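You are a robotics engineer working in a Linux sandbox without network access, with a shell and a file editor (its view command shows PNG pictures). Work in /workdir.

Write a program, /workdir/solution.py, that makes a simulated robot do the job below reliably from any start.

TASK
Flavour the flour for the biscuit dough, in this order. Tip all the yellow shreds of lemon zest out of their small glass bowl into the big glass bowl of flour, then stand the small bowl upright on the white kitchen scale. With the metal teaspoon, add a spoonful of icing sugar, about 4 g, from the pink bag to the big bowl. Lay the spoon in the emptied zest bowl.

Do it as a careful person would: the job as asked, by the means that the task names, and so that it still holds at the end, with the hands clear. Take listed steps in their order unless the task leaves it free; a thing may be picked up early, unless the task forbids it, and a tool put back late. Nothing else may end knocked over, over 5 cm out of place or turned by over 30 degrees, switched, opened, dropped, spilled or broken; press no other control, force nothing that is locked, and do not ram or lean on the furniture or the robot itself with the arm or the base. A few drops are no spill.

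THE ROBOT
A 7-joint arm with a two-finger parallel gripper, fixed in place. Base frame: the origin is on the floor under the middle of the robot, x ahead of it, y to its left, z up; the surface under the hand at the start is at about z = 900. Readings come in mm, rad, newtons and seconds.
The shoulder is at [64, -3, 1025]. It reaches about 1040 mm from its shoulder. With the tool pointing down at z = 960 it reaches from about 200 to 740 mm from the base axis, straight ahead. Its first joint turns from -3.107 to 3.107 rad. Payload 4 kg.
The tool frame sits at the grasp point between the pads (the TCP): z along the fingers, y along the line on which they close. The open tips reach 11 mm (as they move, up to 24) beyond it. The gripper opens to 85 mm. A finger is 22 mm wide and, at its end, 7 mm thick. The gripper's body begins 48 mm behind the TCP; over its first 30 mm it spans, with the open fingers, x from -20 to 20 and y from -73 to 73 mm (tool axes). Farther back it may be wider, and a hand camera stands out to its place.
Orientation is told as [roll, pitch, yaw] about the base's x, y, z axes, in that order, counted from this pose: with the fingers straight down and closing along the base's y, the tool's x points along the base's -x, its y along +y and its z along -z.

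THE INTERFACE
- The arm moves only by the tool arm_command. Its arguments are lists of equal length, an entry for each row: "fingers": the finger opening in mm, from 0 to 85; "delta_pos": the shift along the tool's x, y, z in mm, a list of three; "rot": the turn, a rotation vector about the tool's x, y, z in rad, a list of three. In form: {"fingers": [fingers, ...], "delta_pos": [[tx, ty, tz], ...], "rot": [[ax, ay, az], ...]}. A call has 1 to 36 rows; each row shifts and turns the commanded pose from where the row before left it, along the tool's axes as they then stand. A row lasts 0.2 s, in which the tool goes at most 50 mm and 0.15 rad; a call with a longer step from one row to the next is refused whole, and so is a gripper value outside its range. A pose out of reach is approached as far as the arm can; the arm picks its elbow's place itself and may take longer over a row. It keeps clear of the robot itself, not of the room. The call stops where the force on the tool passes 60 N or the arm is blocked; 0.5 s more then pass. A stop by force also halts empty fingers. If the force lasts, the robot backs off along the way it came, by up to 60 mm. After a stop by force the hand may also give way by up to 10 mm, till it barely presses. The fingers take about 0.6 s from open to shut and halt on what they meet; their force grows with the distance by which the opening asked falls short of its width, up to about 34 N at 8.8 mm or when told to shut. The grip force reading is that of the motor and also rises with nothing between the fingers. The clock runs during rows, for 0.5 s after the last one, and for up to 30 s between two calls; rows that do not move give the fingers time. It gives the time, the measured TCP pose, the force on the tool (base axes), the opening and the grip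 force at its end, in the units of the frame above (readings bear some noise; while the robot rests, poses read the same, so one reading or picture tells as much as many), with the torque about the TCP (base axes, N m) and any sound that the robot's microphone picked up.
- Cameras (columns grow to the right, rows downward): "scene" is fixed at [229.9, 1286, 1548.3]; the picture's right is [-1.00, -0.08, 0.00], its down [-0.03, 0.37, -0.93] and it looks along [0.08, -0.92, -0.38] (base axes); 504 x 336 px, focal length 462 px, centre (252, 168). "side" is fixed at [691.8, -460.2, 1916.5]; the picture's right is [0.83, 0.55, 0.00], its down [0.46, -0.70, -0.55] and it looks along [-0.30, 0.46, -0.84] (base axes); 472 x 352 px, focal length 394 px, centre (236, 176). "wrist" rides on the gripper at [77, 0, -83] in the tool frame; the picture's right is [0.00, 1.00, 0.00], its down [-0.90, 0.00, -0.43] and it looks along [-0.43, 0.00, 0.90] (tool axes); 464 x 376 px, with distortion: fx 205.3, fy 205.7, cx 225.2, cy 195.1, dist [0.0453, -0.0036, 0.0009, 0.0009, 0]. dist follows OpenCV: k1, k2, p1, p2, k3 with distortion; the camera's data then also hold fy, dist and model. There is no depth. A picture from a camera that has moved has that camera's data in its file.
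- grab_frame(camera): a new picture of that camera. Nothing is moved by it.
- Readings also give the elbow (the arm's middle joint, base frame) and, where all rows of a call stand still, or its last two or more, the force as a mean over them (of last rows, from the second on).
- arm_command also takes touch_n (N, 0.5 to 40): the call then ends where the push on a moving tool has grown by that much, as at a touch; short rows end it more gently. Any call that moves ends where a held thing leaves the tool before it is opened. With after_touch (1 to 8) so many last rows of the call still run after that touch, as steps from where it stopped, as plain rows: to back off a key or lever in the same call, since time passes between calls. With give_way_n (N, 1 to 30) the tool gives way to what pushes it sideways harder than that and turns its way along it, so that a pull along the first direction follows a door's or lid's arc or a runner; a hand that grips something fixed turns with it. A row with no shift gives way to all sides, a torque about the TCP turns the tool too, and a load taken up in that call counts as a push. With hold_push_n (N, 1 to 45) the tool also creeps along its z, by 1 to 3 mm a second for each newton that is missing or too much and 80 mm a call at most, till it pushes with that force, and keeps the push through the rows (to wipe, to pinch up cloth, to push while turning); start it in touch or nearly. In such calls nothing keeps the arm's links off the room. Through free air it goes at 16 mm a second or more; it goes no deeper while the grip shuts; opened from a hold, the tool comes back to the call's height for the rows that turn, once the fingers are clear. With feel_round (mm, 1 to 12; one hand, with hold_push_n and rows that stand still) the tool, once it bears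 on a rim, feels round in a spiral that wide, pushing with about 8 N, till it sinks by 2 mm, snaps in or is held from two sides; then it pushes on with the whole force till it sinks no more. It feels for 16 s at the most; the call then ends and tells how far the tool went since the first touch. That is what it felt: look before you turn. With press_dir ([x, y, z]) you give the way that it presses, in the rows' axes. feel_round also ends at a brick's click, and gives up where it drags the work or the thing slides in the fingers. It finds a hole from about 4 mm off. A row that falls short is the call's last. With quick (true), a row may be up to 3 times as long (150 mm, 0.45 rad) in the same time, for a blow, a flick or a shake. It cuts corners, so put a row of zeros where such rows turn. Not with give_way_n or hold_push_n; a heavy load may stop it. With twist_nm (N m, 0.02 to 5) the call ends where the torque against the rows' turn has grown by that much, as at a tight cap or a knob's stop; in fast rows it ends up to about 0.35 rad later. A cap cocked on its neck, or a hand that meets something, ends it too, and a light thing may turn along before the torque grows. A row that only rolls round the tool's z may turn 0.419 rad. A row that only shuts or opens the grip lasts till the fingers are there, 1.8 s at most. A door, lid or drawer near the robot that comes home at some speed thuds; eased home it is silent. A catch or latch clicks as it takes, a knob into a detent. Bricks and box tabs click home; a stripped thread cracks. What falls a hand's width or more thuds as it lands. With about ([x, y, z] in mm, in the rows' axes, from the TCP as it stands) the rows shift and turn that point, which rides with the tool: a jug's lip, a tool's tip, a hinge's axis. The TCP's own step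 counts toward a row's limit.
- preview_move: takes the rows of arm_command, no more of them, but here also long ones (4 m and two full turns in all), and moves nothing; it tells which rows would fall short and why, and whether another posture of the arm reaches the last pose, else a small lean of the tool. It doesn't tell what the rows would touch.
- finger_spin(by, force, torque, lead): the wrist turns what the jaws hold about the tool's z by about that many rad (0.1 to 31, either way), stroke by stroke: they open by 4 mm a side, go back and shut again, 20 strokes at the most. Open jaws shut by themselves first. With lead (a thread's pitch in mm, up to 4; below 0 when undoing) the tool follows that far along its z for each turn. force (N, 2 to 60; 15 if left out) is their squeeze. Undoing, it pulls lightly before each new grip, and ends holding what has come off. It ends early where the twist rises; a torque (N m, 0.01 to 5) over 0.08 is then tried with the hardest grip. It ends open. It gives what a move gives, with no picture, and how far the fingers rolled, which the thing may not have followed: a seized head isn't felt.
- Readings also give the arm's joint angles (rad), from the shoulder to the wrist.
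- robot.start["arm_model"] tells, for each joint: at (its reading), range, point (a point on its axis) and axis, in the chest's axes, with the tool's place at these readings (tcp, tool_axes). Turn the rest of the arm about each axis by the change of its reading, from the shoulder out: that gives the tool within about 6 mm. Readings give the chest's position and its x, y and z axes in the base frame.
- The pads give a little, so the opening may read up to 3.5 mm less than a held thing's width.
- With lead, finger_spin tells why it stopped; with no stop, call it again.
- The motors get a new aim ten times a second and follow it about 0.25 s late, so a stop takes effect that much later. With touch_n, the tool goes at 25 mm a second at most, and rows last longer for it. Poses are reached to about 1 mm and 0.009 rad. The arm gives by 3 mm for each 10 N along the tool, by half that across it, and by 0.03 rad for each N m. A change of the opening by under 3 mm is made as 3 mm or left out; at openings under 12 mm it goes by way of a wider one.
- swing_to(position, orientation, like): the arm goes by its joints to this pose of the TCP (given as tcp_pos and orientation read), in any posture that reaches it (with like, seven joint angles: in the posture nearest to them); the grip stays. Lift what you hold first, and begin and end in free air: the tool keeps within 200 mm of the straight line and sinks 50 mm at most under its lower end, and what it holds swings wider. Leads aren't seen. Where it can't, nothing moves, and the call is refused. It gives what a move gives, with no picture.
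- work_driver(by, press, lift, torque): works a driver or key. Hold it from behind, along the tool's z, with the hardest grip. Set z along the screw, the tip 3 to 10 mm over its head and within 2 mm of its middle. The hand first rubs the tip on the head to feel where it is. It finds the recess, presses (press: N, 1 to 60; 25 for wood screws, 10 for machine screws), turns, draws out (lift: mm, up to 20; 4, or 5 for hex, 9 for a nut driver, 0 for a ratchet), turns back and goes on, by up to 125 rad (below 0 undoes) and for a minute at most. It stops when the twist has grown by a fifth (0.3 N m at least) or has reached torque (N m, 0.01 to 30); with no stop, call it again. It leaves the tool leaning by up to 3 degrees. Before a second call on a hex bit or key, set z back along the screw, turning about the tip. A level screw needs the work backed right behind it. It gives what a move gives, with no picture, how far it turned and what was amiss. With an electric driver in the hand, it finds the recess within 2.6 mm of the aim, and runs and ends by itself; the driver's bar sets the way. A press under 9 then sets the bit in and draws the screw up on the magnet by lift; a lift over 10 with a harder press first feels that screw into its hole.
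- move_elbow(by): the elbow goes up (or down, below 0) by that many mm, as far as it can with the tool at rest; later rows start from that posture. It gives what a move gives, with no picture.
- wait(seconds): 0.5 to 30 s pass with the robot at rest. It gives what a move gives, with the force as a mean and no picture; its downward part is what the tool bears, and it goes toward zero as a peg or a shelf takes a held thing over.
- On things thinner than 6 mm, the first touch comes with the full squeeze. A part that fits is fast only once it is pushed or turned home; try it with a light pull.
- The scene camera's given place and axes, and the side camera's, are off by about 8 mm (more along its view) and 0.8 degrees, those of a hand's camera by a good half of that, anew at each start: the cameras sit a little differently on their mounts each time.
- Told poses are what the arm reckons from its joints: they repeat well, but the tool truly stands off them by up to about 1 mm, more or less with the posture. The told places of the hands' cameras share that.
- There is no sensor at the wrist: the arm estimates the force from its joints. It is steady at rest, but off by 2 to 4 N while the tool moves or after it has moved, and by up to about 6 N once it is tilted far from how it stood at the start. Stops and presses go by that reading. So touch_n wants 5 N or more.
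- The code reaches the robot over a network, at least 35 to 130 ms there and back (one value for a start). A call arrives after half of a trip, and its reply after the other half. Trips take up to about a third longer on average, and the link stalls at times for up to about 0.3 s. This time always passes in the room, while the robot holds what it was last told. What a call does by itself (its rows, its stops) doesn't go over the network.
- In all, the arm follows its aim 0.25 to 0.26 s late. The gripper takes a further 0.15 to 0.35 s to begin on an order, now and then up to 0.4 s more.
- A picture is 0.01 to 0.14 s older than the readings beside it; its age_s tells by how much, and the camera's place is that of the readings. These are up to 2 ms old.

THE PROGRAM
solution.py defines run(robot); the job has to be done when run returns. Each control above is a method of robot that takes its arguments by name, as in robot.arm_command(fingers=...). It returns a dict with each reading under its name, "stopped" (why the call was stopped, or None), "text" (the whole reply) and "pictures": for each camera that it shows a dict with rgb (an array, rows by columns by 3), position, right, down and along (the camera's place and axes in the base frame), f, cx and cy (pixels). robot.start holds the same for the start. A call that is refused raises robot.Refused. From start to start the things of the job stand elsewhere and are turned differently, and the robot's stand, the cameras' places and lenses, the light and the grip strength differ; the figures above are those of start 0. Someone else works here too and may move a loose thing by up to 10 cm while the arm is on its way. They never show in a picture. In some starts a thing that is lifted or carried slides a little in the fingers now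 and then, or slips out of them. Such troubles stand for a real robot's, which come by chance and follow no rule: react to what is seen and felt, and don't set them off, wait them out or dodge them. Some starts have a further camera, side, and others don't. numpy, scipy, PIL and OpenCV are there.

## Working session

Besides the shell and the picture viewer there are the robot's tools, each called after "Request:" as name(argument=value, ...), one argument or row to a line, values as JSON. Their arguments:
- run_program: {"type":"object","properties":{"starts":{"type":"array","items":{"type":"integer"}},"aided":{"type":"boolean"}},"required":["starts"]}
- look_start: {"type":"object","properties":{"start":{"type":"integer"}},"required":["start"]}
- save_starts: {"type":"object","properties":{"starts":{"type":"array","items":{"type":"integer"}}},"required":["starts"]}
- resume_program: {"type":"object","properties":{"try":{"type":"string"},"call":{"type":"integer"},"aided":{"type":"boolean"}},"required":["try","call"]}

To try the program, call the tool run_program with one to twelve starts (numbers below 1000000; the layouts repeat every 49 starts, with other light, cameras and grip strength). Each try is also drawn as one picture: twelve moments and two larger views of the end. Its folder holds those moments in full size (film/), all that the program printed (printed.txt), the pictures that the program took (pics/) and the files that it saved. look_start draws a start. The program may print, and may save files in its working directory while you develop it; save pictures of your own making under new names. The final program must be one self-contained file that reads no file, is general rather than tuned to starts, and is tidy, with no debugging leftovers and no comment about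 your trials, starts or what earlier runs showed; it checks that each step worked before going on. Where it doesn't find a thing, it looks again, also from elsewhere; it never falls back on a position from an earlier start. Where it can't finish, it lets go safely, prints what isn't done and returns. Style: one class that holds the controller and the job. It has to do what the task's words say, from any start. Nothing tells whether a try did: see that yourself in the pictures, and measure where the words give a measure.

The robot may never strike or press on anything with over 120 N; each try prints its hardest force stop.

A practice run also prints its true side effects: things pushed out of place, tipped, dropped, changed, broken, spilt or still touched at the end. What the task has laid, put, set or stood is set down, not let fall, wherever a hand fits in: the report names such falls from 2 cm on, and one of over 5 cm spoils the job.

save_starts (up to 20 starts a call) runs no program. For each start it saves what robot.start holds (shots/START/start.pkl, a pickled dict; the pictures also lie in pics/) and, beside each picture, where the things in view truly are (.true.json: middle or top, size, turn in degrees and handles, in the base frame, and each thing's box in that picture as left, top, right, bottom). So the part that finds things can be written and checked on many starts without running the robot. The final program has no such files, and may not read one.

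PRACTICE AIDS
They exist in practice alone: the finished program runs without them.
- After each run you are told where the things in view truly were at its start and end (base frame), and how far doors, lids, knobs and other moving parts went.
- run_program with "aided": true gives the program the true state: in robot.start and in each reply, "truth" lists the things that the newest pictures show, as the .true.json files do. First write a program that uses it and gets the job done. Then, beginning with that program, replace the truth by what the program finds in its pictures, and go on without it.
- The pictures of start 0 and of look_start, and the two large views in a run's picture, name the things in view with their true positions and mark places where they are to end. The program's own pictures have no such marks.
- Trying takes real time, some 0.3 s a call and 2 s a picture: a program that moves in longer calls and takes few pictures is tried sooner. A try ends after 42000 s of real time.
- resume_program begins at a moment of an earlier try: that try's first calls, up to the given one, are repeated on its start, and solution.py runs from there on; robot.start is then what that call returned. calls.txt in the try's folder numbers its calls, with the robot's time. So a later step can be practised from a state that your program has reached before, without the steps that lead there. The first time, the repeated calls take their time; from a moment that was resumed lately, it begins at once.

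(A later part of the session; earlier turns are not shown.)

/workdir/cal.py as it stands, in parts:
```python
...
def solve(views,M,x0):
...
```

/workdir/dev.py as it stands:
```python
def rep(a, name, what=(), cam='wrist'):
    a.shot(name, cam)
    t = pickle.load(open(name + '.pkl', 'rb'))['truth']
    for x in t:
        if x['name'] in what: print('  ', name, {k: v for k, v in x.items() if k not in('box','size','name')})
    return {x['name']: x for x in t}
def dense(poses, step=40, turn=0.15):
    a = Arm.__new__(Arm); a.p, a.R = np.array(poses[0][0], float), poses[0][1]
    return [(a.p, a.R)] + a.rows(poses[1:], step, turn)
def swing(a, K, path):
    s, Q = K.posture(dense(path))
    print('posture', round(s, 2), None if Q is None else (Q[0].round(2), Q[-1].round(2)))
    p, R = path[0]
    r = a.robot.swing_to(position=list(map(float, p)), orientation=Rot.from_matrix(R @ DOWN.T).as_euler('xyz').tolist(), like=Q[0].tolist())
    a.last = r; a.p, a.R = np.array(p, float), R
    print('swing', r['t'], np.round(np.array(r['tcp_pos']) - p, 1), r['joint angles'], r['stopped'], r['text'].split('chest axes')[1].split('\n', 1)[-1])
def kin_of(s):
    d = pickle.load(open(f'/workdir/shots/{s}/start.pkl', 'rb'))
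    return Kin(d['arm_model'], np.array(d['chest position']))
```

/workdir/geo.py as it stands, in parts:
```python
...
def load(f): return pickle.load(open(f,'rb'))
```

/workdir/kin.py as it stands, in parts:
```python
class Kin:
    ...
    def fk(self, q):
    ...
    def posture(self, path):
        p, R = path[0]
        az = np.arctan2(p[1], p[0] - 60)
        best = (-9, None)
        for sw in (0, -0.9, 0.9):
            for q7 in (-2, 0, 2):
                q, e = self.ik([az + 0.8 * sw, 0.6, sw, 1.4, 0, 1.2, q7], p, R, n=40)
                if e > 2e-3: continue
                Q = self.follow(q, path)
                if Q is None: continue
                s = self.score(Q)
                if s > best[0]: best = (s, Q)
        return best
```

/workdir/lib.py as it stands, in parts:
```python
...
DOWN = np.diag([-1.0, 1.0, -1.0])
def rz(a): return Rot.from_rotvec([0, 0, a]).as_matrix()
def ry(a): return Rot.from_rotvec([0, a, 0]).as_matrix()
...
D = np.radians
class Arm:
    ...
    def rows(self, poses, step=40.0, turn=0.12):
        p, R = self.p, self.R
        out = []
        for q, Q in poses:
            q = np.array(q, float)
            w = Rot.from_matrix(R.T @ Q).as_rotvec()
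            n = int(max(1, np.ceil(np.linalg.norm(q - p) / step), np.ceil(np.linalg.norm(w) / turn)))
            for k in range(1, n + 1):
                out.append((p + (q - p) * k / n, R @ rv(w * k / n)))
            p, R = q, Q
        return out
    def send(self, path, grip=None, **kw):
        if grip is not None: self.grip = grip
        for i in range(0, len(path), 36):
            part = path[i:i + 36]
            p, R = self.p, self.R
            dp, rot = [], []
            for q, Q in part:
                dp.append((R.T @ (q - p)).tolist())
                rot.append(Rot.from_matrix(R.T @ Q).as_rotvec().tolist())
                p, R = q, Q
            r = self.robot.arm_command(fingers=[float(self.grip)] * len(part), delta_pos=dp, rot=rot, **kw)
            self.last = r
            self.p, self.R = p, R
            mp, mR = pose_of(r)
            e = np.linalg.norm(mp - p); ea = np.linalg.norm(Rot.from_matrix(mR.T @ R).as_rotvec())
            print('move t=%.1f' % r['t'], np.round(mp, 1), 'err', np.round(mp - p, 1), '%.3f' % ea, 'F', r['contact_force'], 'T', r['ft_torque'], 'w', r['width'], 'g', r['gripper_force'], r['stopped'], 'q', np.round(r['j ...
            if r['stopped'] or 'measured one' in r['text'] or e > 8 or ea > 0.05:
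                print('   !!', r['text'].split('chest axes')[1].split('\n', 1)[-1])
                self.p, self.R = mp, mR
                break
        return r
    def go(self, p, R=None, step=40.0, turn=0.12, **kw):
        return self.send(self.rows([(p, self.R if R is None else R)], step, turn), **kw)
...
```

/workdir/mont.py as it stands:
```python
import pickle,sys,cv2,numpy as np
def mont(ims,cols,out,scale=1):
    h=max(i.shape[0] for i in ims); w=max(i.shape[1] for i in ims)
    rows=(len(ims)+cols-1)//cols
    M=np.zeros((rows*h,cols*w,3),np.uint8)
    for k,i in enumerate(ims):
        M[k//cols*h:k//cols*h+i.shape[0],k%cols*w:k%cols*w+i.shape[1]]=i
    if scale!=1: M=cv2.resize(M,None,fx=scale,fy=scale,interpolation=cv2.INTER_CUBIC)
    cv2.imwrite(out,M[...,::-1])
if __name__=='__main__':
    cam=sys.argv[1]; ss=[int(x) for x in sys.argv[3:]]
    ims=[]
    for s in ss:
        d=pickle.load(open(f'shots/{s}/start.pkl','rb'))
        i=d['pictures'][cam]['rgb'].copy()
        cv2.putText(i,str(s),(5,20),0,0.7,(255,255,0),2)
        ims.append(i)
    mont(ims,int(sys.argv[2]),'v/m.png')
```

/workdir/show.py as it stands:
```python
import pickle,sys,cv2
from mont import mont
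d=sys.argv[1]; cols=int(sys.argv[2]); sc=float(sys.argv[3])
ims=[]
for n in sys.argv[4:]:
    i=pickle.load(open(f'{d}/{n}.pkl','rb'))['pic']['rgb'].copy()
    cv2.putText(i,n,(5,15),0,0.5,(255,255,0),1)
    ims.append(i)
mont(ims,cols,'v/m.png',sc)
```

View /workdir/v/m.png

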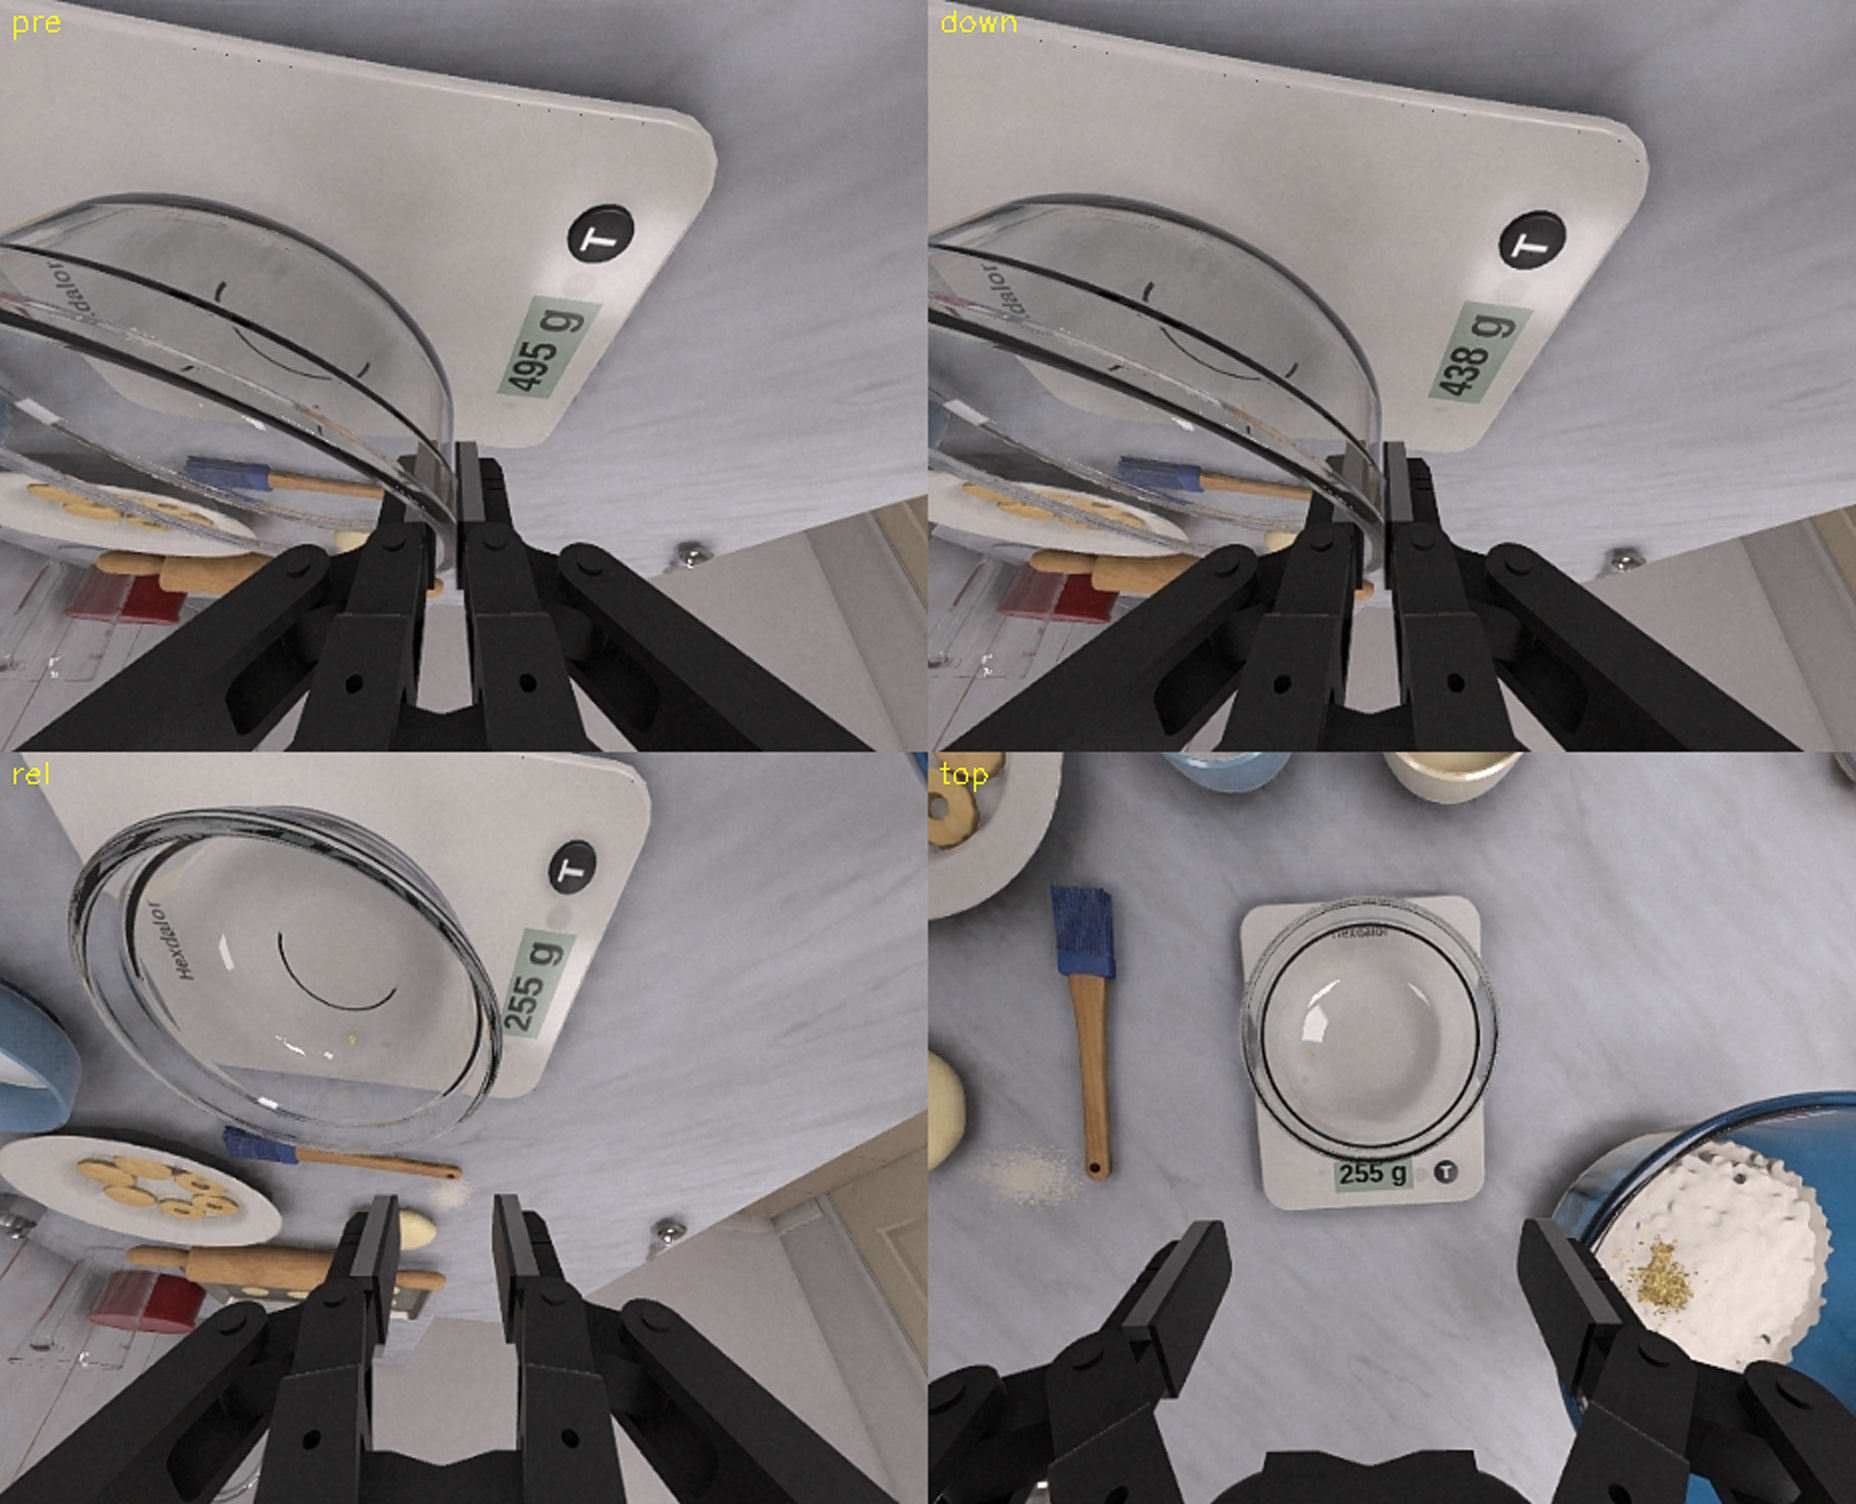

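```bash
cd /workdir; cat >> kin.py <<'E'
    def reach(self, q, p):
        q = np.array(q, float)
        for i in range(20):
            tp, tR, pts, axes = self.fk(q)
            J = np.cross(axes, tp - pts).T
            dq = J.T @ np.linalg.solve(J @ J.T + 100 * np.eye(3), p - tp)
            q = np.clip(q + dq * min(1, 0.2 / max(1e-9, np.abs(dq).max())), self.lim[:, 0] + 0.05, self.lim[:, 1] - 0.05)
        return q
    def stages(self, qa, qb, depth=0):
        pa, pb = self.fk(qa)[0], self.fk(qb)[0]
        T = np.linspace(0, 1, 9)
        P = np.array([self.fk(qa + t * (qb - qa))[0] for t in T])
        off = P - (pa + T[:, None] * (pb - pa))
        if depth > 3 or (off[:, 2].min() > -25 and np.linalg.norm(off, axis=1).max() < 130): return [qb]
        mid = P[4].copy(); mid[:2] = (P[4, :2] + (pa + pb)[:2] / 2) / 2; mid[2] = max(pa[2], pb[2])
        qm = self.reach((qa + qb) / 2, mid)
        return self.stages(qa, qm, depth + 1) + self.stages(qm, qb, depth + 1)
E
python3 - <<'E'
s=open('dev.py').read()
s=s.replace("""    p, R = path[0]
    r = a.robot.swing_to(""","""    for q in K.stages(np.array(a.last['joint angles']), Q[0])[:-1]:
        p, R = K.fk(q)[:2]
        r = a.robot.swing_to(position=list(map(float, p)), orientation=Rot.from_matrix(R @ DOWN.T).as_euler('xyz').tolist(), like=q.tolist())
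        print(' stage', r['t'], p.round(), q.round(2), r['joint angles'])
    p, R = path[0]
    r = a.robot.swing_to(""")
open('dev.py','w').write(s)
s=open('lib.py').read()
s=s.replace("""                self.p, self.R = mp, mR
""","""                if "row's line" in r['text']:
                    k = int(r['text'].split('stopped in row ')[1].split(':')[0]) - 1
                    q0 = part[k - 1][0] if k else p0
                    d = part[k][0] - q0; d = d / max(np.linalg.norm(d), 1e-9)
                    self.p, self.R = q0 + d * ((mp - q0) @ d), part[k][1]
                else:
                    self.p, self.R = mp, mR
""").replace("""            p, R = self.p, self.R
            dp, rot = [], []
            for q, Q in part:""","""            p, R = self.p, self.R
            p0 = p
            dp, rot = [], []
            for q, Q in part:""")
open('lib.py','w').write(s)
E
cat > p3.py <<'E'
def run(robot):
    a = Arm(robot); a.grip = 85
    K = kin_of(0)
    T = np.array([278, 414, 900.]); h = D(-70); gam = D(20)
    R = rz(h + np.pi) @ ry(gam) @ DOWN
    u = np.array([np.cos(h), np.sin(h), 0])
    corner = T - u * 50
    p = corner - R @ np.array([-11, 0, 24.])
    swing(a, K, [(p + [0, 0, 180], R), (p, R)])
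    a.go(p + [0, 0, 50], grip=22)
    rep(a, 'sp_pre', ['teaspoon'])
    a.go(p + [0, 0, 8], step=15)
    a.go(p + [0, 0, -6], step=1.5, touch_n=5)
    print('expected', p, a.p)
    print(robot.wait(seconds=0.5)['mean force'])
    rep(a, 'sp_at', ['teaspoon'])
    a.go(a.p + [0, 0, 1.0])
    print(robot.wait(seconds=0.5)['mean force'])
    a.go(a.p, grip=0); a.go(a.p)
    print(robot.wait(seconds=0.5)['mean force'])
    rep(a, 'sp_closed', ['teaspoon'])
    a.go(a.p + [0, 0, 40], step=10)
    rep(a, 'sp_lift', ['teaspoon'])
E
cat lib.py kin.py dev.py p3.py > solution.py; tail -3 runs/007_start0/calls.txt
```

```text
49 56.3 s arm_command
50 56.4 s grab_frame
51 57.7 s arm_command
```

Request:
resume_program(
  try="007_start0",
  call=51,
  aided=true,
)

```text
start 0: the program crashed; ended at 58 s after 1 calls; force stops 0; side effects: none; picture: runs/008_start0/film.png
truly, at the start (base frame, mm): zest bowl middle [390.0, 130.0, 933.0], turned -90.0 degrees; glass mixing bowl middle [480.0, -130.0, 959.0], turned -90.0 degrees; kitchen scale pan top [653.0, 106.0, 918.0], turned -87.0 degrees; teaspoon middle [278.0, 414.0, 907.0], turned -70.0 degrees; bag of icing sugar middle [327.0, -351.0, 969.0], turned -96.0 degrees; kitchen scale tare button middle [552.0, 45.0, 919.0], slid to -0.0 (shut 0.0, open 2.0)
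truly, at the end (base frame, mm): zest bowl middle [644.0, 102.0, 951.0], turned -77.0 degrees; glass mixing bowl middle [480.0, -130.0, 959.0], turned -90.0 degrees; kitchen scale pan top [653.0, 106.0, 918.0], turned -87.0 degrees; teaspoon middle [278.0, 414.0, 907.0], turned -70.0 degrees; bag of icing sugar middle [327.0, -351.0, 969.0], turned -96.0 degrees; kitchen scale tare button middle [552.0, 45.0, 919.0], slid to -0.0 (shut 0.0, open 2.0); kitchen scale middle [635.0, 105.0, 909.0], turned -87.0 degrees; pastry brush middle [650.0, 310.0, 906.0], turned -2.0 degrees; biscuit dough middle [600.0, 450.0, 912.0]
truly, parts that move: kitchen scale tare button slides from 0 (shut) to 2 (open) mm: -0 at the start, -0 to -0 on the way, -0 at the end; top baking unit drawer slides from 0 (shut) to 475 (open) mm: 0 at the start, 0 to 0 on the way, 0 at the end
posture 0.16 (array([ 1.34,  0.7 ,  0.17,  0.71,  0.13,  2.  , -2.38]), array([ 1.36,  0.76,  0.16,  1.19,  0.11,  1.48, -2.47]))
Traceback (most recent call last):
  File "solution.py", line 189, in run
    swing(a, K, [(p + [0, 0, 180], R), (p, R)])
    ~~~~~^^^^^^^^^^^^^^^^^^^^^^^^^^^^^^^^^^^^^^
  File "solution.py", line 172, in swing
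    r = a.robot.swing_to(position=list(map(float, p)), orientation=Rot.from_matrix(R @ DOWN.T).as_euler('xyz').tolist(), like=q.tolist())
Refused: it found no way there; nothing moved
```

```bash
cd /workdir; cat > p4.py <<'E'
def run(robot):
    a = Arm(robot); a.grip = 85
    K = kin_of(0)
    q0 = np.array(robot.start['joint angles'])
    qb = np.array([1.34, 0.7, 0.17, 0.71, 0.13, 2., -2.38])
    print([(q.round(2), K.fk(q)[0].round()) for q in K.stages(q0, qb)])
    def sw(q, like=True):
        p, R = K.fk(q)[:2]
        try:
            kw = dict(like=list(map(float, q))) if like else {}
            r = robot.swing_to(position=list(map(float, p)), orientation=Rot.from_matrix(R @ DOWN.T).as_euler('xyz').tolist(), **kw)
            print('ok', r['t'], p.round(), q.round(2), r['joint angles'], r['tcp_pos'], r['text'].split('chest axes')[1].split('\n', 1)[-1])
            return r
        except robot.Refused as e:
            print('refused', p.round(), q.round(2), e)
    sw(q0 + [0, 0, 0, -0.1, 0, 0, 0])
    sw(q0 + [0, 0, 0, -0.2, 0, 0, 0.5])
    sw(K.reach(q0 + [-0.5, 0.2, -0.5, 0, 0, 0, 0], np.array([450, 200, 1200.])))
    sw(K.reach([0.4, 0.3, 0, 1.2, 0, 1.4, 0], np.array([450, 200, 1200.])))
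    sw(K.reach([0.8, 0.3, 0, 1.2, 0, 1.4, -2], np.array([350, 350, 1200.])))
    sw(qb)
    sw(qb, False)
E
cat lib.py kin.py dev.py p4.py > solution.py
```

```text
(no output)
```

Request:
resume_program(
  try="007_start0",
  call=51,
  aided=true,
)

```text
start 0: the program ran to its end; ended at 78 s after 7 calls; force stops 0; side effects: none; picture: runs/009_start0/film.png
truly, at the start (base frame, mm): zest bowl middle [390.0, 130.0, 933.0], turned -90.0 degrees; glass mixing bowl middle [480.0, -130.0, 959.0], turned -90.0 degrees; kitchen scale pan top [653.0, 106.0, 918.0], turned -87.0 degrees; teaspoon middle [278.0, 414.0, 907.0], turned -70.0 degrees; bag of icing sugar middle [327.0, -351.0, 969.0], turned -96.0 degrees; kitchen scale tare button middle [552.0, 45.0, 919.0], slid to -0.0 (shut 0.0, open 2.0)
truly, at the end (base frame, mm): zest bowl middle [644.0, 102.0, 951.0], turned -77.0 degrees; glass mixing bowl middle [480.0, -130.0, 959.0], turned -90.0 degrees; kitchen scale pan top [653.0, 106.0, 918.0], turned -87.0 degrees; teaspoon middle [278.0, 414.0, 907.0], turned -70.0 degrees; bag of icing sugar middle [327.0, -351.0, 969.0], turned -96.0 degrees; biscuit dough middle [600.0, 450.0, 912.0]
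truly, parts that move: kitchen scale tare button slides from 0 (shut) to 2 (open) mm: -0 at the start, -0 to -0 on the way, -0 at the end
[(array([ 1.85,  0.38,  0.84,  1.35,  0.36,  1.59, -1.73]), array([ 330.,  321., 1152.])), (array([ 1.34,  0.7 ,  0.17,  0.71,  0.13,  2.  , -2.38]), array([ 261.,  458., 1106.]))]
ok 58.7 [ 473.  210. 1184.] [ 2.61 -0.44  1.47  1.4   0.74  1.53 -1.08] [2.604, -0.428, 1.494, 1.395, 0.71, 1.522, -1.058] [473.3, 208.9, 1184.3] : [[1.0, 0.0, 0.0], [0.0, 1.0, 0.0], [0.0, 0.0, 1.0]]
ok 60.9 [ 493.  215. 1218.] [ 2.61 -0.44  1.47  1.3   0.74  1.53 -0.58] [2.608, -0.431, 1.485, 1.3, 0.723, 1.525, -0.571] [493.0, 214.6, 1217.5] : [[1.0, 0.0, 0.0], [0.0, 1.0, 0.0], [0.0, 0.0, 1.0]]
ok 63.1 [ 450.  200. 1200.] [ 2.13 -0.26  1.09  1.62  0.73  1.32 -1.08] [2.023, -0.215, 1.052, 1.621, 0.67, 1.271, -1.028] [450.0, 199.7, 1199.1] : [[1.0, 0.0, 0.0], [0.0, 1.0, 0.0], [0.0, 0.0, 1.0]]
ok 68.6 [ 450.  200. 1200.] [ 0.43  0.14 -0.03  1.25 -0.02  1.52 -0.  ] [0.469, 0.131, 0.017, 1.253, -0.028, 1.517, 0.007] [449.4, 200.3, 1200.1] : [[1.0, 0.0, 0.0], [0.0, 1.0, 0.0], [0.0, 0.0, 1.0]]
ok 75.1 [ 350.  350. 1200.] [ 0.83  0.16 -0.03  1.23 -0.02  1.5  -2.  ] [0.852, 0.155, -0.003, 1.229, -0.031, 1.496, -1.99] [349.6, 350.4, 1200.1] : [[1.0, 0.0, 0.0], [0.0, 1.0, 0.0], [0.0, 0.0, 1.0]]
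ok 77.3 [ 261.  458. 1106.] [ 1.34  0.7   0.17  0.71  0.13  2.   -2.38] [1.339, 0.7, 0.164, 0.707, 0.134, 2.002, -2.388] [260.8, 459.2, 1107.2] : [[1.0, 0.0001, 0.0], [-0.0001, 1.0, 0.0], [0.0, 0.0, 1.0]]
ok 78.1 [ 261.  458. 1106.] [ 1.34  0.7   0.17  0.71  0.13  2.   -2.38] [1.337, 0.7, 0.162, 0.709, 0.133, 2.0, -2.386] [261.0, 459.0, 1106.8] : [[1.0, 0.0, 0.0], [0.0, 1.0, 0.0], [0.0, 0.0, 1.0]]
```

```bash
cd /workdir; cat lib.py kin.py dev.py p3.py > solution.py; tail -3 runs/009_start0/calls.txt
```

```text
56 75.1 s swing_to
57 77.3 s swing_to
58 78.1 s swing_to
```

Request:
resume_program(
  try="009_start0",
  call=58,
  aided=true,
)

```text
start 0: the program ran to its end; ended at 91 s after 15 calls; force stops 0; side effects: none; picture: runs/010_start0/film.png
truly, at the start (base frame, mm): zest bowl middle [390.0, 130.0, 933.0], turned -90.0 degrees; glass mixing bowl middle [480.0, -130.0, 959.0], turned -90.0 degrees; kitchen scale pan top [653.0, 106.0, 918.0], turned -87.0 degrees; teaspoon middle [278.0, 414.0, 907.0], turned -70.0 degrees; bag of icing sugar middle [327.0, -351.0, 969.0], turned -96.0 degrees; kitchen scale tare button middle [552.0, 45.0, 919.0], slid to -0.0 (shut 0.0, open 2.0)
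truly, at the end (base frame, mm): zest bowl middle [644.0, 102.0, 951.0], turned -77.0 degrees; glass mixing bowl middle [480.0, -130.0, 959.0], turned -90.0 degrees; kitchen scale pan top [653.0, 106.0, 918.0], turned -87.0 degrees; teaspoon middle [359.0, 476.0, 907.0], turned -82.0 degrees; bag of icing sugar middle [327.0, -351.0, 969.0], turned -96.0 degrees; biscuit dough middle [600.0, 450.0, 912.0]; pastry brush middle [650.0, 310.0, 906.0], turned -2.0 degrees; unbaked ring biscuit middle [595.0, 740.0, 906.0], turned -67.0 degrees
truly, parts that move: kitchen scale tare button slides from 0 (shut) to 2 (open) mm: -0 at the start, -0 to -0 on the way, -0 at the end
posture 0.16 (array([ 1.34,  0.7 ,  0.17,  0.71,  0.13,  2.  , -2.38]), array([ 1.36,  0.76,  0.16,  1.19,  0.11,  1.48, -2.47]))
swing 78.9 [-0.5 -0.2  0.6] [1.337, 0.7, 0.162, 0.709, 0.133, 2.0, -2.386] None : [[1.0, 0.0, 0.0], [0.0, 1.0, 0.0], [0.0, 0.0, 1.0]]
move t=80.8 [261.5 458.8 976.5] err [-0.1 -0.2  0.2] 0.004 F [-0.2, 1.4, -0.6] T [-0.17, 0.07, 0.17] w 22.0 g 0.1 None q [ 1.36  0.72  0.16  1.09  0.12  1.61 -2.46]
   sp_pre {'centre': [359.0, 476.0, 907.0], 'yaw': -82.0, 'tilt': 18, 'foot_top_z': [896.0, 919.0], 'handles': [[357.0, 495.0, 907.0]]}
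move t=82.0 [262.  459.3 934.4] err [0.4 0.3 0.1] 0.004 F [-0.1, 0.2, -1.6] T [0.05, 0.03, 0.21] w 22.0 g 0.1 None q [ 1.36  0.75  0.16  1.17  0.11  1.5  -2.47]
move t=84.0 [262.  458.5 926.1] err [ 0.4 -0.5  5.8] 0.004 F [-0.2, 0.6, 0.4] T [-0.11, 0.01, 0.24] w 22.0 g 0.1 stopped in row 8: the force on the tool changed by as much as was asked; the commanded pose now lies on the row's line, as far along as the tool got q [ 1.36  0.76  0.16  1.18  0.11  1.48 -2.48]
   !! stopped in row 8: the force on the tool changed by as much as was asked; the commanded pose now lies on the row's line, as far along as the tool got
expected [261.626858   458.98483792 926.31484448] [261.626858   458.98483792 926.1       ]
[-0.19, 0.72, 0.23]
   sp_at {'centre': [359.0, 476.0, 907.0], 'yaw': -82.0, 'tilt': 18, 'foot_top_z': [896.0, 919.0], 'handles': [[357.0, 495.0, 907.0]]}
move t=85.9 [261.9 459.8 927.4] err [0.3 0.8 0.3] 0.004 F [-0.5, 0.8, -0.6] T [-0.05, 0.01, 0.26] w 22.0 g 0.1 None q [ 1.36  0.76  0.16  1.18  0.11  1.49 -2.48]
[-0.47, 0.59, -0.79]
move t=88.1 [261.9 459.7 927.3] err [0.3 0.7 0.2] 0.004 F [-0.4, 0.7, -1.0] T [-0.05, 0.0, 0.26] w 0.0 g 26.0 None q [ 1.36  0.76  0.16  1.18  0.11  1.49 -2.48]
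move t=88.8 [261.9 459.7 927.3] err [0.3 0.7 0.2] 0.004 F [-0.6, 0.4, -0.9] T [-0.01, -0.01, 0.26] w 0.0 g 25.9 None q [ 1.36  0.76  0.16  1.18  0.11  1.49 -2.48]
[-0.47, 0.55, -0.79]
   sp_closed {'centre': [359.0, 476.0, 907.0], 'yaw': -82.0, 'tilt': 18, 'foot_top_z': [896.0, 919.0], 'handles': [[357.0, 495.0, 907.0]]}
move t=91.3 [261.4 459.  967.6] err [-0.2  0.   0.5] 0.003 F [0.0, 0.6, -1.4] T [-0.22, 0.0, 0.1] w 0.0 g 25.7 None q [ 1.36  0.73  0.16  1.11  0.11  1.59 -2.46]
   sp_lift {'centre': [359.0, 476.0, 907.0], 'yaw': -82.0, 'tilt': 18, 'foot_top_z': [896.0, 919.0], 'handles': [[357.0, 495.0, 907.0]]}
```

```bash
cd /workdir; python3 show.py runs/010_start0 2 2 sp_pre sp_at sp_closed sp_lift; cat runs/010_start0/calls.txt | tail -16
```

```text
58 78.1 s swing_to
59 78.9 s swing_to
60 80.8 s arm_command
61 80.8 s grab_frame
62 82.0 s arm_command
63 84.0 s arm_command
64 85.1 s wait
65 85.1 s grab_frame
66 85.9 s arm_command
67 86.9 s wait
68 88.1 s arm_command
69 88.8 s arm_command
70 89.9 s wait
71 89.9 s grab_frame
72 91.3 s arm_command
73 91.3 s grab_frame
```

View /workdir/v/m.png

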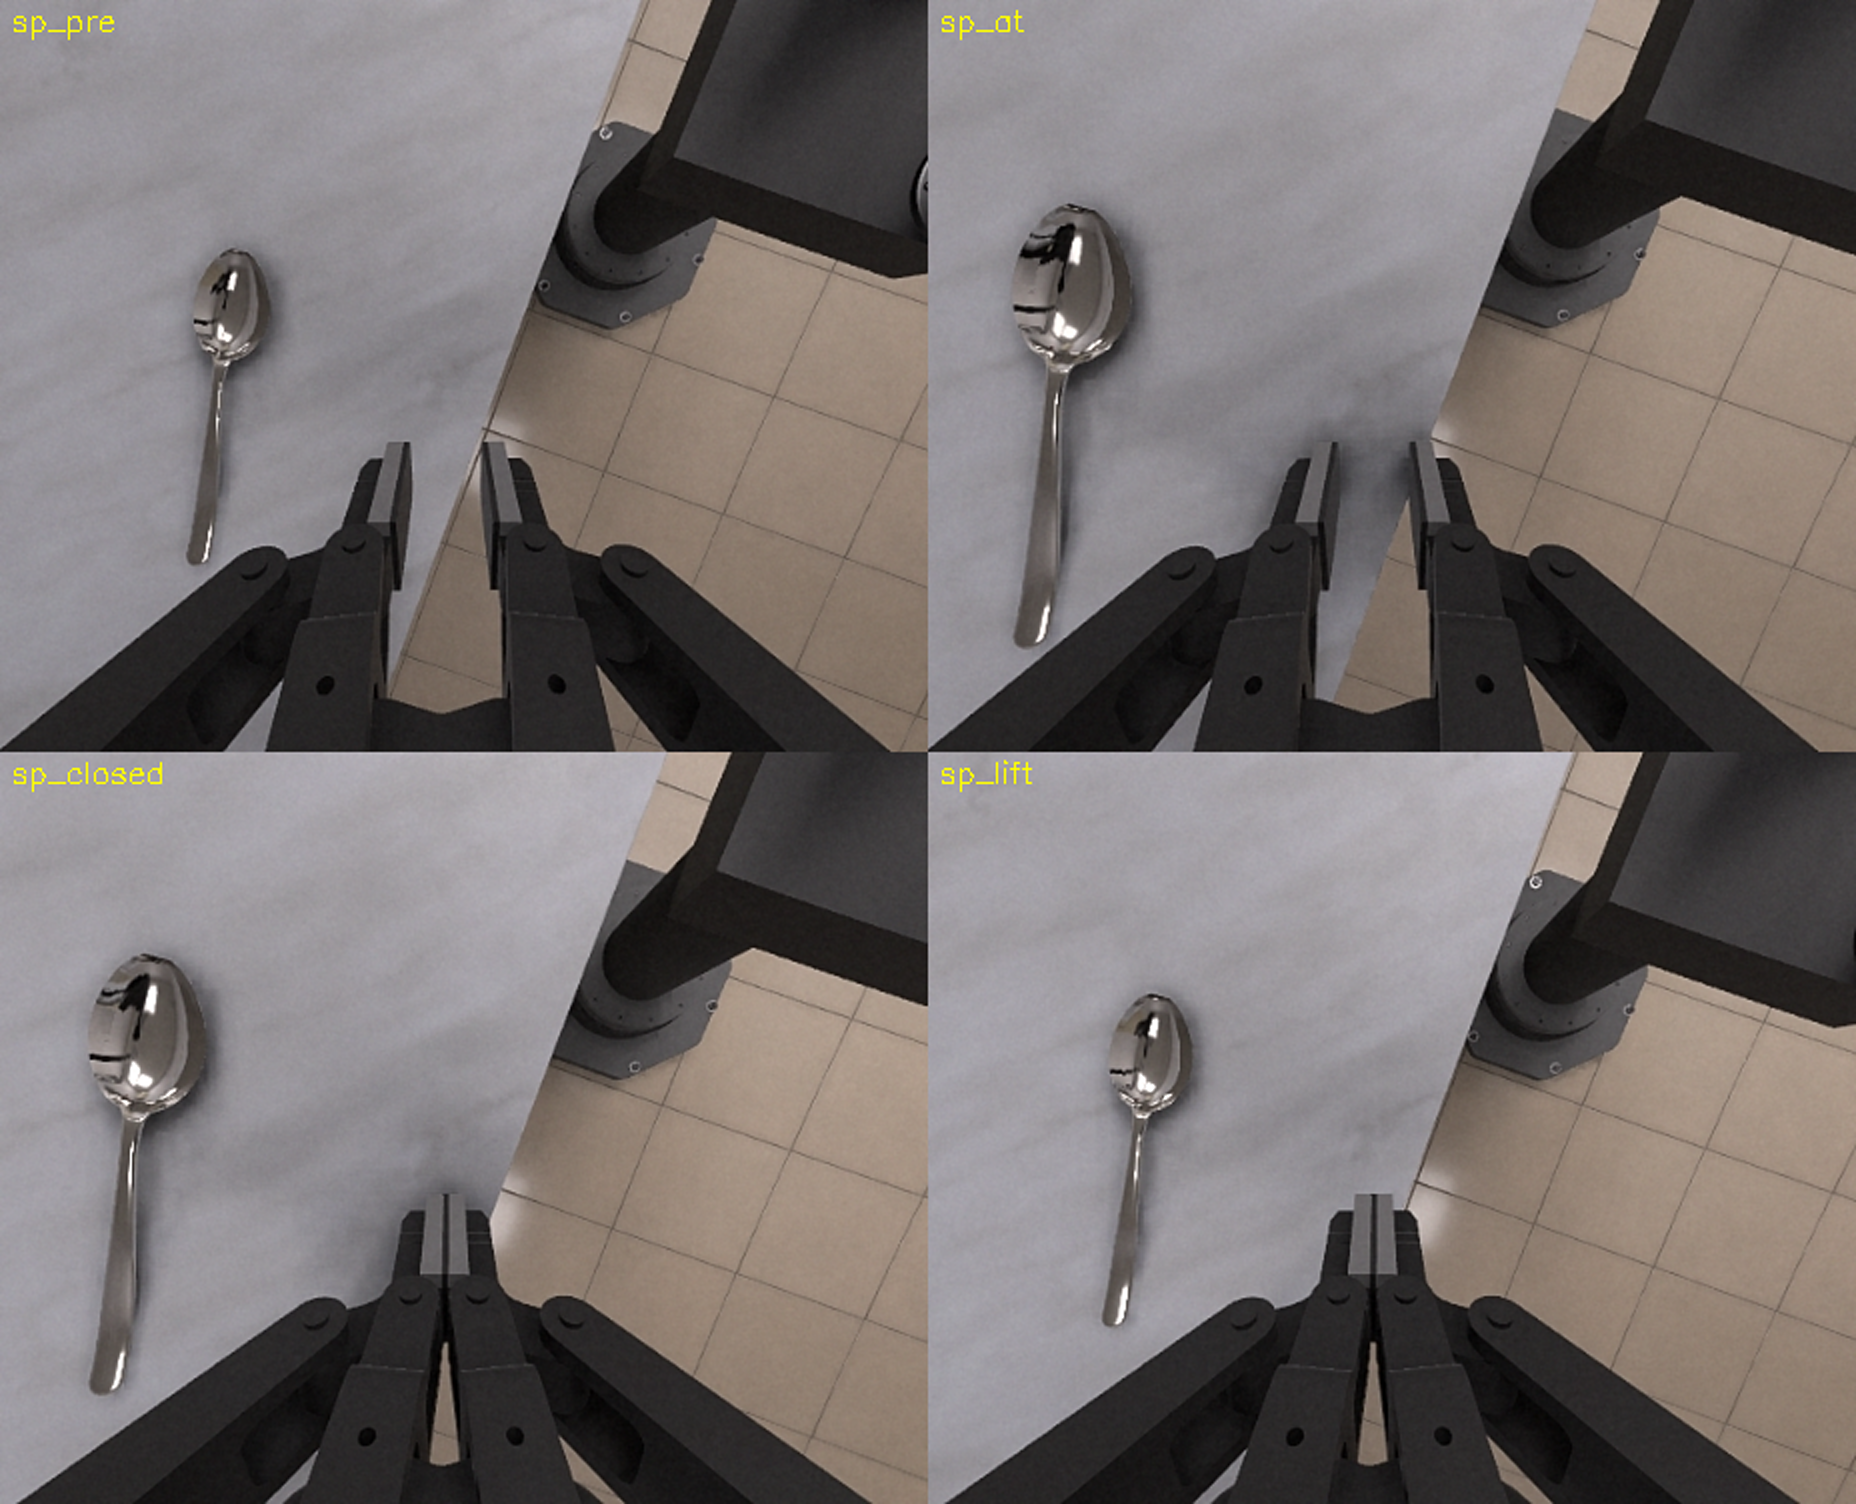

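```bash
cd /workdir; cat > p3.py <<'E'
def run(robot):
    a = Arm(robot); a.grip = 22
    K = kin_of(0)
    T = np.array([359, 476, 900.]); h = D(-82); gam = D(20)
    R = rz(h + np.pi) @ ry(gam) @ DOWN
    u = np.array([np.cos(h), np.sin(h), 0])
    corner = T - u * 50
    p = corner - R @ np.array([-11, 0, 24.])
    a.go(p + [0, 0, 50], R, grip=22)
    rep(a, 'sp_pre', ['teaspoon'])
    a.go(p + [0, 0, 8], step=15)
    a.go(p + [0, 0, -6], step=1.5, touch_n=5)
    print('expected', p, a.p)
    rep(a, 'sp_at', ['teaspoon'])
    a.go(a.p + [0, 0, 0.5])
    a.go(a.p, grip=0); a.go(a.p)
    print(robot.wait(seconds=0.5)['mean force'])
    rep(a, 'sp_closed', ['teaspoon'])
    a.go(a.p + [0, 0, 40], step=10)
    rep(a, 'sp_lift', ['teaspoon'])
    a.go(a.p + [-50, -100, 180])
    rep(a, 'sp_up', ['teaspoon'])
E
cat lib.py kin.py dev.py p3.py > solution.py
```

```text
(no output)
```

Request:
resume_program(
  try="010_start0",
  call=60,
  aided=true,
)

```text
start 0: the program ran to its end; ended at 93 s after 14 calls; force stops 0; side effects: teaspoon is still touched; picture: runs/011_start0/film.png
truly, at the start (base frame, mm): zest bowl middle [390.0, 130.0, 933.0], turned -90.0 degrees; glass mixing bowl middle [480.0, -130.0, 959.0], turned -90.0 degrees; kitchen scale pan top [653.0, 106.0, 918.0], turned -87.0 degrees; teaspoon middle [278.0, 414.0, 907.0], turned -70.0 degrees; bag of icing sugar middle [327.0, -351.0, 969.0], turned -96.0 degrees; kitchen scale tare button middle [552.0, 45.0, 919.0], slid to -0.0 (shut 0.0, open 2.0)
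truly, at the end (base frame, mm): zest bowl middle [644.0, 102.0, 951.0], turned -77.0 degrees; glass mixing bowl middle [480.0, -130.0, 959.0], turned -90.0 degrees; kitchen scale pan top [653.0, 106.0, 918.0], turned -87.0 degrees; teaspoon middle [321.0, 400.0, 1076.0], turned -77.0 degrees; bag of icing sugar middle [327.0, -351.0, 969.0], turned -96.0 degrees; biscuit dough middle [600.0, 450.0, 912.0]; pastry brush middle [650.0, 310.0, 906.0], turned -2.0 degrees; unbaked ring biscuit middle [595.0, 740.0, 906.0], turned -67.0 degrees
truly, parts that move: kitchen scale tare button slides from 0 (shut) to 2 (open) mm: -0 at the start, -0 to -0 on the way, -0 at the end
move t=82.2 [352.4 523.7 977.1] err [0.1 0.3 0.8] 0.002 F [0.5, 0.6, -1.4] T [-0.14, -0.07, 0.08] w 22.0 g 0.1 None q [ 1.18  1.11  0.2   0.27  0.03  2.05 -2.48]
   sp_pre {'centre': [359.0, 476.0, 907.0], 'yaw': -82.0, 'tilt': 18, 'foot_top_z': [896.0, 919.0], 'handles': [[357.0, 495.0, 907.0]]}
move t=83.4 [351.9 523.9 935.2] err [-0.4  0.5  0.9] 0.005 F [-0.1, 0.5, 0.3] T [-0.05, -0.08, 0.09] w 22.0 g 0.0 None q [ 1.2   1.09  0.2   0.47  0.03  1.88 -2.5 ]
move t=85.9 [352.  524.2 926. ] err [-0.3  0.8  5.7] 0.004 F [-0.5, 0.2, 1.2] T [-0.02, 0.01, 0.25] w 22.4 g 0.0 stopped in row 10: the force on the tool changed by as much as was asked; the commanded pose now lies on the row's line, as far along as the tool got q [ 1.2   1.09  0.2   0.49  0.03  1.85 -2.5 ]
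   !! stopped in row 10: the force on the tool changed by as much as was asked; the commanded pose now lies on the row's line, as far along as the tool got
expected [352.33752415 523.40597892 926.31484448] [352.33752415 523.40597892 926.        ]
   sp_at {'centre': [359.0, 476.0, 907.0], 'yaw': -82.0, 'tilt': 18, 'foot_top_z': [896.0, 919.0], 'handles': [[357.0, 495.0, 907.0]]}
move t=86.7 [352.2 524.3 926.1] err [-0.1  0.9 -0.4] 0.005 F [-0.5, 0.2, 0.1] T [-0.02, -0.02, 0.25] w 22.4 g 0.3 None q [ 1.2   1.09  0.2   0.49  0.03  1.85 -2.5 ]
move t=88.0 [352.2 525.5 932.3] err [-0.1  2.1  5.8] 0.008 F [-0.6, 1.3, 7.9] T [0.13, -0.09, 0.12] w 2.4 g 27.6 None q [ 1.2   1.08  0.2   0.48  0.03  1.86 -2.5 ]
move t=88.8 [352.2 525.5 932.3] err [-0.1  2.1  5.8] 0.008 F [-0.4, 1.0, 7.8] T [0.15, -0.08, 0.11] w 2.4 g 28.0 None q [ 1.2   1.08  0.2   0.48  0.03  1.86 -2.5 ]
[-0.52, 1.11, 7.66]
   sp_closed {'centre': [358.0, 476.0, 910.0], 'yaw': -77.0, 'tilt': 90, 'foot_top_z': [890.0, 931.0], 'handles': [[354.0, 495.0, 909.0]]}
move t=91.2 [352.8 524.  965.8] err [ 0.5  0.6 -0.7] 0.002 F [-0.3, 0.6, -1.7] T [-0.2, -0.02, 0.14] w 2.4 g 28.1 None q [ 1.18  1.1   0.21  0.33  0.03  2.   -2.48]
   sp_lift {'centre': [358.0, 475.0, 944.0], 'yaw': -77.0, 'tilt': 90, 'foot_top_z': [924.0, 965.0], 'handles': [[354.0, 494.0, 942.0]]}
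move t=92.9 [ 314.9  449.  1097.6] err [ 12.6  25.6 -48.9] 0.007 F [0.1, 0.7, -1.3] T [-0.16, 0.13, 0.22] w 2.4 g 28.2 None q [ 1.26  0.78  0.35  0.6  -0.01  2.05 -2.41]
   !! : [[1.0, 0.0, 0.0], [0.0, 1.0, 0.0], [0.0, 0.0, 1.0]]
   sp_up {'centre': [321.0, 400.0, 1076.0], 'yaw': -77.0, 'tilt': 91, 'foot_top_z': [1056.0, 1096.0], 'handles': [[317.0, 419.0, 1074.0]]}
```

```bash
cd /workdir; python3 - <<'E'
import json,glob,collections,pickle
c=collections.Counter()
for s in range(60):
    for f in glob.glob(f'shots/{s}/pics/*.true.json'):
        for t in json.load(open(f))['things']:
            if t['name']=='teaspoon': c[t['tilt']]+=1
print(c)
for f in sorted(glob.glob('runs/00[67]*/*.pkl')):
    for t in pickle.load(open(f,'rb'))['truth']:
        if t['name']=='teaspoon': print(f,t['centre'],t['tilt'])
E
python3 - <<'E'
s=open('/workdir/lib.py').read()
s=s.replace("""r['text'].split('chest axes')[1].split('\\n', 1)[-1])""","""r['text'].split('joint angles')[1].replace('\\n', ' | '))""")
open('/workdir/lib.py','w').write(s)
E
cat > p3.py <<'E'
def run(robot):
    a = Arm(robot); a.grip = 22
    K = kin_of(0)
    T = np.array([359, 476, 900.]); h = D(-82); gam = D(15)
    R = rz(h + np.pi) @ ry(gam) @ DOWN
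    u = np.array([np.cos(h), np.sin(h), 0])
    corner = T - u * 37
    p = corner - R @ np.array([-11, 0, 24.])
    a.go(p + [0, 0, 50], R, grip=22)
    a.go(p + [0, 0, 8], step=15)
    a.go(p + [0, 0, -6], step=1.5, touch_n=5)
    print('expected', p, a.p)
    rep(a, 'sp_at', ['teaspoon'])
    a.go(a.p + [0, 0, 0.5])
    a.go(a.p, grip=0); a.go(a.p)
    print(robot.wait(seconds=0.5)['mean force'])
    rep(a, 'sp_closed', ['teaspoon'])
    a.go(a.p + [0, 0, 40], step=10)
    rep(a, 'sp_lift', ['teaspoon'])
    a.go(a.p + [-20, -50, 280])
    print(a.last['text'])
    rep(a, 'sp_up', ['teaspoon'])
    a.go(a.p + [-50, -100, 0])
E
cat lib.py kin.py dev.py p3.py > solution.py
```

```text
Counter({0: 180})
runs/006_start0/at.pkl [278.0, 414.0, 907.0] 0
runs/006_start0/back.pkl [278.0, 414.0, 907.0] 0
runs/006_start0/closed.pkl [278.0, 414.0, 907.0] 0
runs/006_start0/lift.pkl [278.0, 414.0, 907.0] 0
runs/006_start0/lifts.pkl [278.0, 414.0, 907.0] 0
runs/006_start0/pre.pkl [278.0, 414.0, 907.0] 0
runs/006_start0/s105.pkl [278.0, 414.0, 907.0] 0
runs/006_start0/s120.pkl [278.0, 414.0, 907.0] 0
runs/006_start0/s135.pkl [278.0, 414.0, 907.0] 0
runs/006_start0/s40.pkl [278.0, 414.0, 907.0] 0
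runs/006_start0/s70.pkl [278.0, 414.0, 907.0] 0
runs/006_start0/s90.pkl [278.0, 414.0, 907.0] 0
runs/006_start0/w105.pkl [278.0, 414.0, 907.0] 0
runs/006_start0/w120.pkl [278.0, 414.0, 907.0] 0
runs/006_start0/w135.pkl [278.0, 414.0, 907.0] 0
runs/006_start0/w40.pkl [278.0, 414.0, 907.0] 0
runs/006_start0/w70.pkl [278.0, 414.0, 907.0] 0
runs/006_start0/w90.pkl [278.0, 414.0, 907.0] 0
runs/007_start0/down.pkl [278.0, 414.0, 907.0] 0
runs/007_start0/pre.pkl [278.0, 414.0, 907.0] 0
runs/007_start0/rel.pkl [278.0, 414.0, 907.0] 0
runs/007_start0/top.pkl [278.0, 414.0, 907.0] 0
```

Request:
resume_program(
  try="010_start0",
  call=60,
  aided=true,
)

```text
start 0: the program ran to its end; ended at 94 s after 14 calls; force stops 0; side effects: teaspoon is still touched; picture: runs/012_start0/film.png
truly, at the start (base frame, mm): zest bowl middle [390.0, 130.0, 933.0], turned -90.0 degrees; glass mixing bowl middle [480.0, -130.0, 959.0], turned -90.0 degrees; kitchen scale pan top [653.0, 106.0, 918.0], turned -87.0 degrees; teaspoon middle [278.0, 414.0, 907.0], turned -70.0 degrees; bag of icing sugar middle [327.0, -351.0, 969.0], turned -96.0 degrees; kitchen scale tare button middle [552.0, 45.0, 919.0], slid to -0.0 (shut 0.0, open 2.0)
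truly, at the end (base frame, mm): zest bowl middle [644.0, 102.0, 951.0], turned -77.0 degrees; glass mixing bowl middle [480.0, -130.0, 959.0], turned -90.0 degrees; kitchen scale pan top [653.0, 106.0, 918.0], turned -87.0 degrees; teaspoon middle [302.0, 355.0, 1059.0], turned -79.0 degrees; bag of icing sugar middle [327.0, -351.0, 969.0], turned -96.0 degrees; biscuit dough middle [600.0, 450.0, 912.0]; pastry brush middle [650.0, 310.0, 906.0], turned -2.0 degrees
truly, parts that move: kitchen scale tare button slides from 0 (shut) to 2 (open) mm: -0 at the start, -0 to -0 on the way, -0 at the end
at {'centre': [359.0, 476.0, 907.0], 'yaw': -82.0, 'tilt': 18, 'foot_top_z': [896.0, 919.0], 'handles': [[357.0, 495.0, 907.0]]}
move t=86.2 [354.6 509.  926. ] err [ 0.1  0.7 -0.5] 0.005 F [0.3, 1.0, 0.7] T [-0.16, 0.16, 0.16] w 22.0 g 0.1 None q [ 1.18  0.94  0.19  0.78  0.01  1.63 -2.49]
move t=87.4 [354.6 509.1 926.2] err [ 0.1  0.8 -0.3] 0.005 F [0.2, 0.9, 0.7] T [-0.11, 0.12, 0.13] w 8.4 g 34.0 None q [ 1.18  0.94  0.19  0.78  0.01  1.63 -2.49]
move t=88.1 [354.6 509.2 926.1] err [ 0.1  0.9 -0.4] 0.005 F [0.4, 0.8, 0.9] T [-0.1, 0.13, 0.12] w 8.4 g 34.3 None q [ 1.18  0.94  0.19  0.78  0.01  1.63 -2.49]
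[0.27, 0.95, 0.73]
   sp_closed {'centre': [360.0, 476.0, 907.0], 'yaw': -79.0, 'tilt': 19, 'foot_top_z': [895.0, 919.0], 'handles': [[357.0, 495.0, 907.0]]}
move t=90.7 [354.7 509.  966.8] err [0.2 0.7 0.3] 0.005 F [-0.1, 0.7, -1.2] T [-0.19, 0.09, 0.09] w 8.0 g 33.9 None q [ 1.18  0.93  0.2   0.68  0.01  1.75 -2.48]
   sp_lift {'centre': [360.0, 476.0, 948.0], 'yaw': -79.0, 'tilt': 19, 'foot_top_z': [936.0, 960.0], 'handles': [[357.0, 495.0, 948.0]]}
move t=92.2 [ 346.2  487.6 1078.5] err [  11.7   29.3 -168. ] 0.007 F [0.4, 0.5, -0.6] T [0.03, 0.1, 0.05] w 8.0 g 33.8 None q [ 1.16  0.88  0.21  0.41  0.01  2.05 -2.44]
   !! : [1.159, 0.883, 0.208, 0.408, 0.009, 2.054, -2.436] | elbow: [195.0, 296.9, 1291.0] | out of reach, approached as far as the arm can: row 4 (row 4: joint 6 at its end (1 is at the shoulder); short by 29.0 mm and 0.0 rad) | joints allow a turn about the tool's z of: [0.698, -5.585] | chest position: [0.1, 0.1, 1024.8] | chest axes: [[1.0, 0.0, 0.0], [0.0, 1.0, 0.0], [0.0, 0.0, 1.0]]
t: 92.2
tcp_pos: [346.2, 487.6, 1078.5]
orientation: [-0.005, 0.257, 1.71]
contact_force: [0.4, 0.5, -0.6]
ft_torque: [0.03, 0.1, 0.05]
width: 8.0
gripper_force: 33.8
joint angles: [1.159, 0.883, 0.208, 0.408, 0.009, 2.054, -2.436]
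elbow: [195.0, 296.9, 1291.0]
out of reach, approached as far as the arm can: row 4 (row 4: joint 6 at its end (1 is at the shoulder); short by 29.0 mm and 0.0 rad)
joints allow a turn about the tool's z of: [0.698, -5.585]
chest position: [0.1, 0.1, 1024.8]
chest axes: [[1.0, 0.0, 0.0], [0.0, 1.0, 0.0], [0.0, 0.0, 1.0]]
   sp_up {'centre': [352.0, 454.0, 1060.0], 'yaw': -80.0, 'tilt': 19, 'foot_top_z': [1048.0, 1072.0], 'handles': [[349.0, 473.0, 1060.0]]}
move t=93.5 [ 295.7  387.7 1078.1] err [-0.5  0.1 -0.4] 0.005 F [-0.8, 0.7, -0.8] T [-0.04, -0.05, 0.18] w 8.0 g 33.9 None q [ 1.24  0.5   0.21  1.13  0.06  1.72 -2.47]
```

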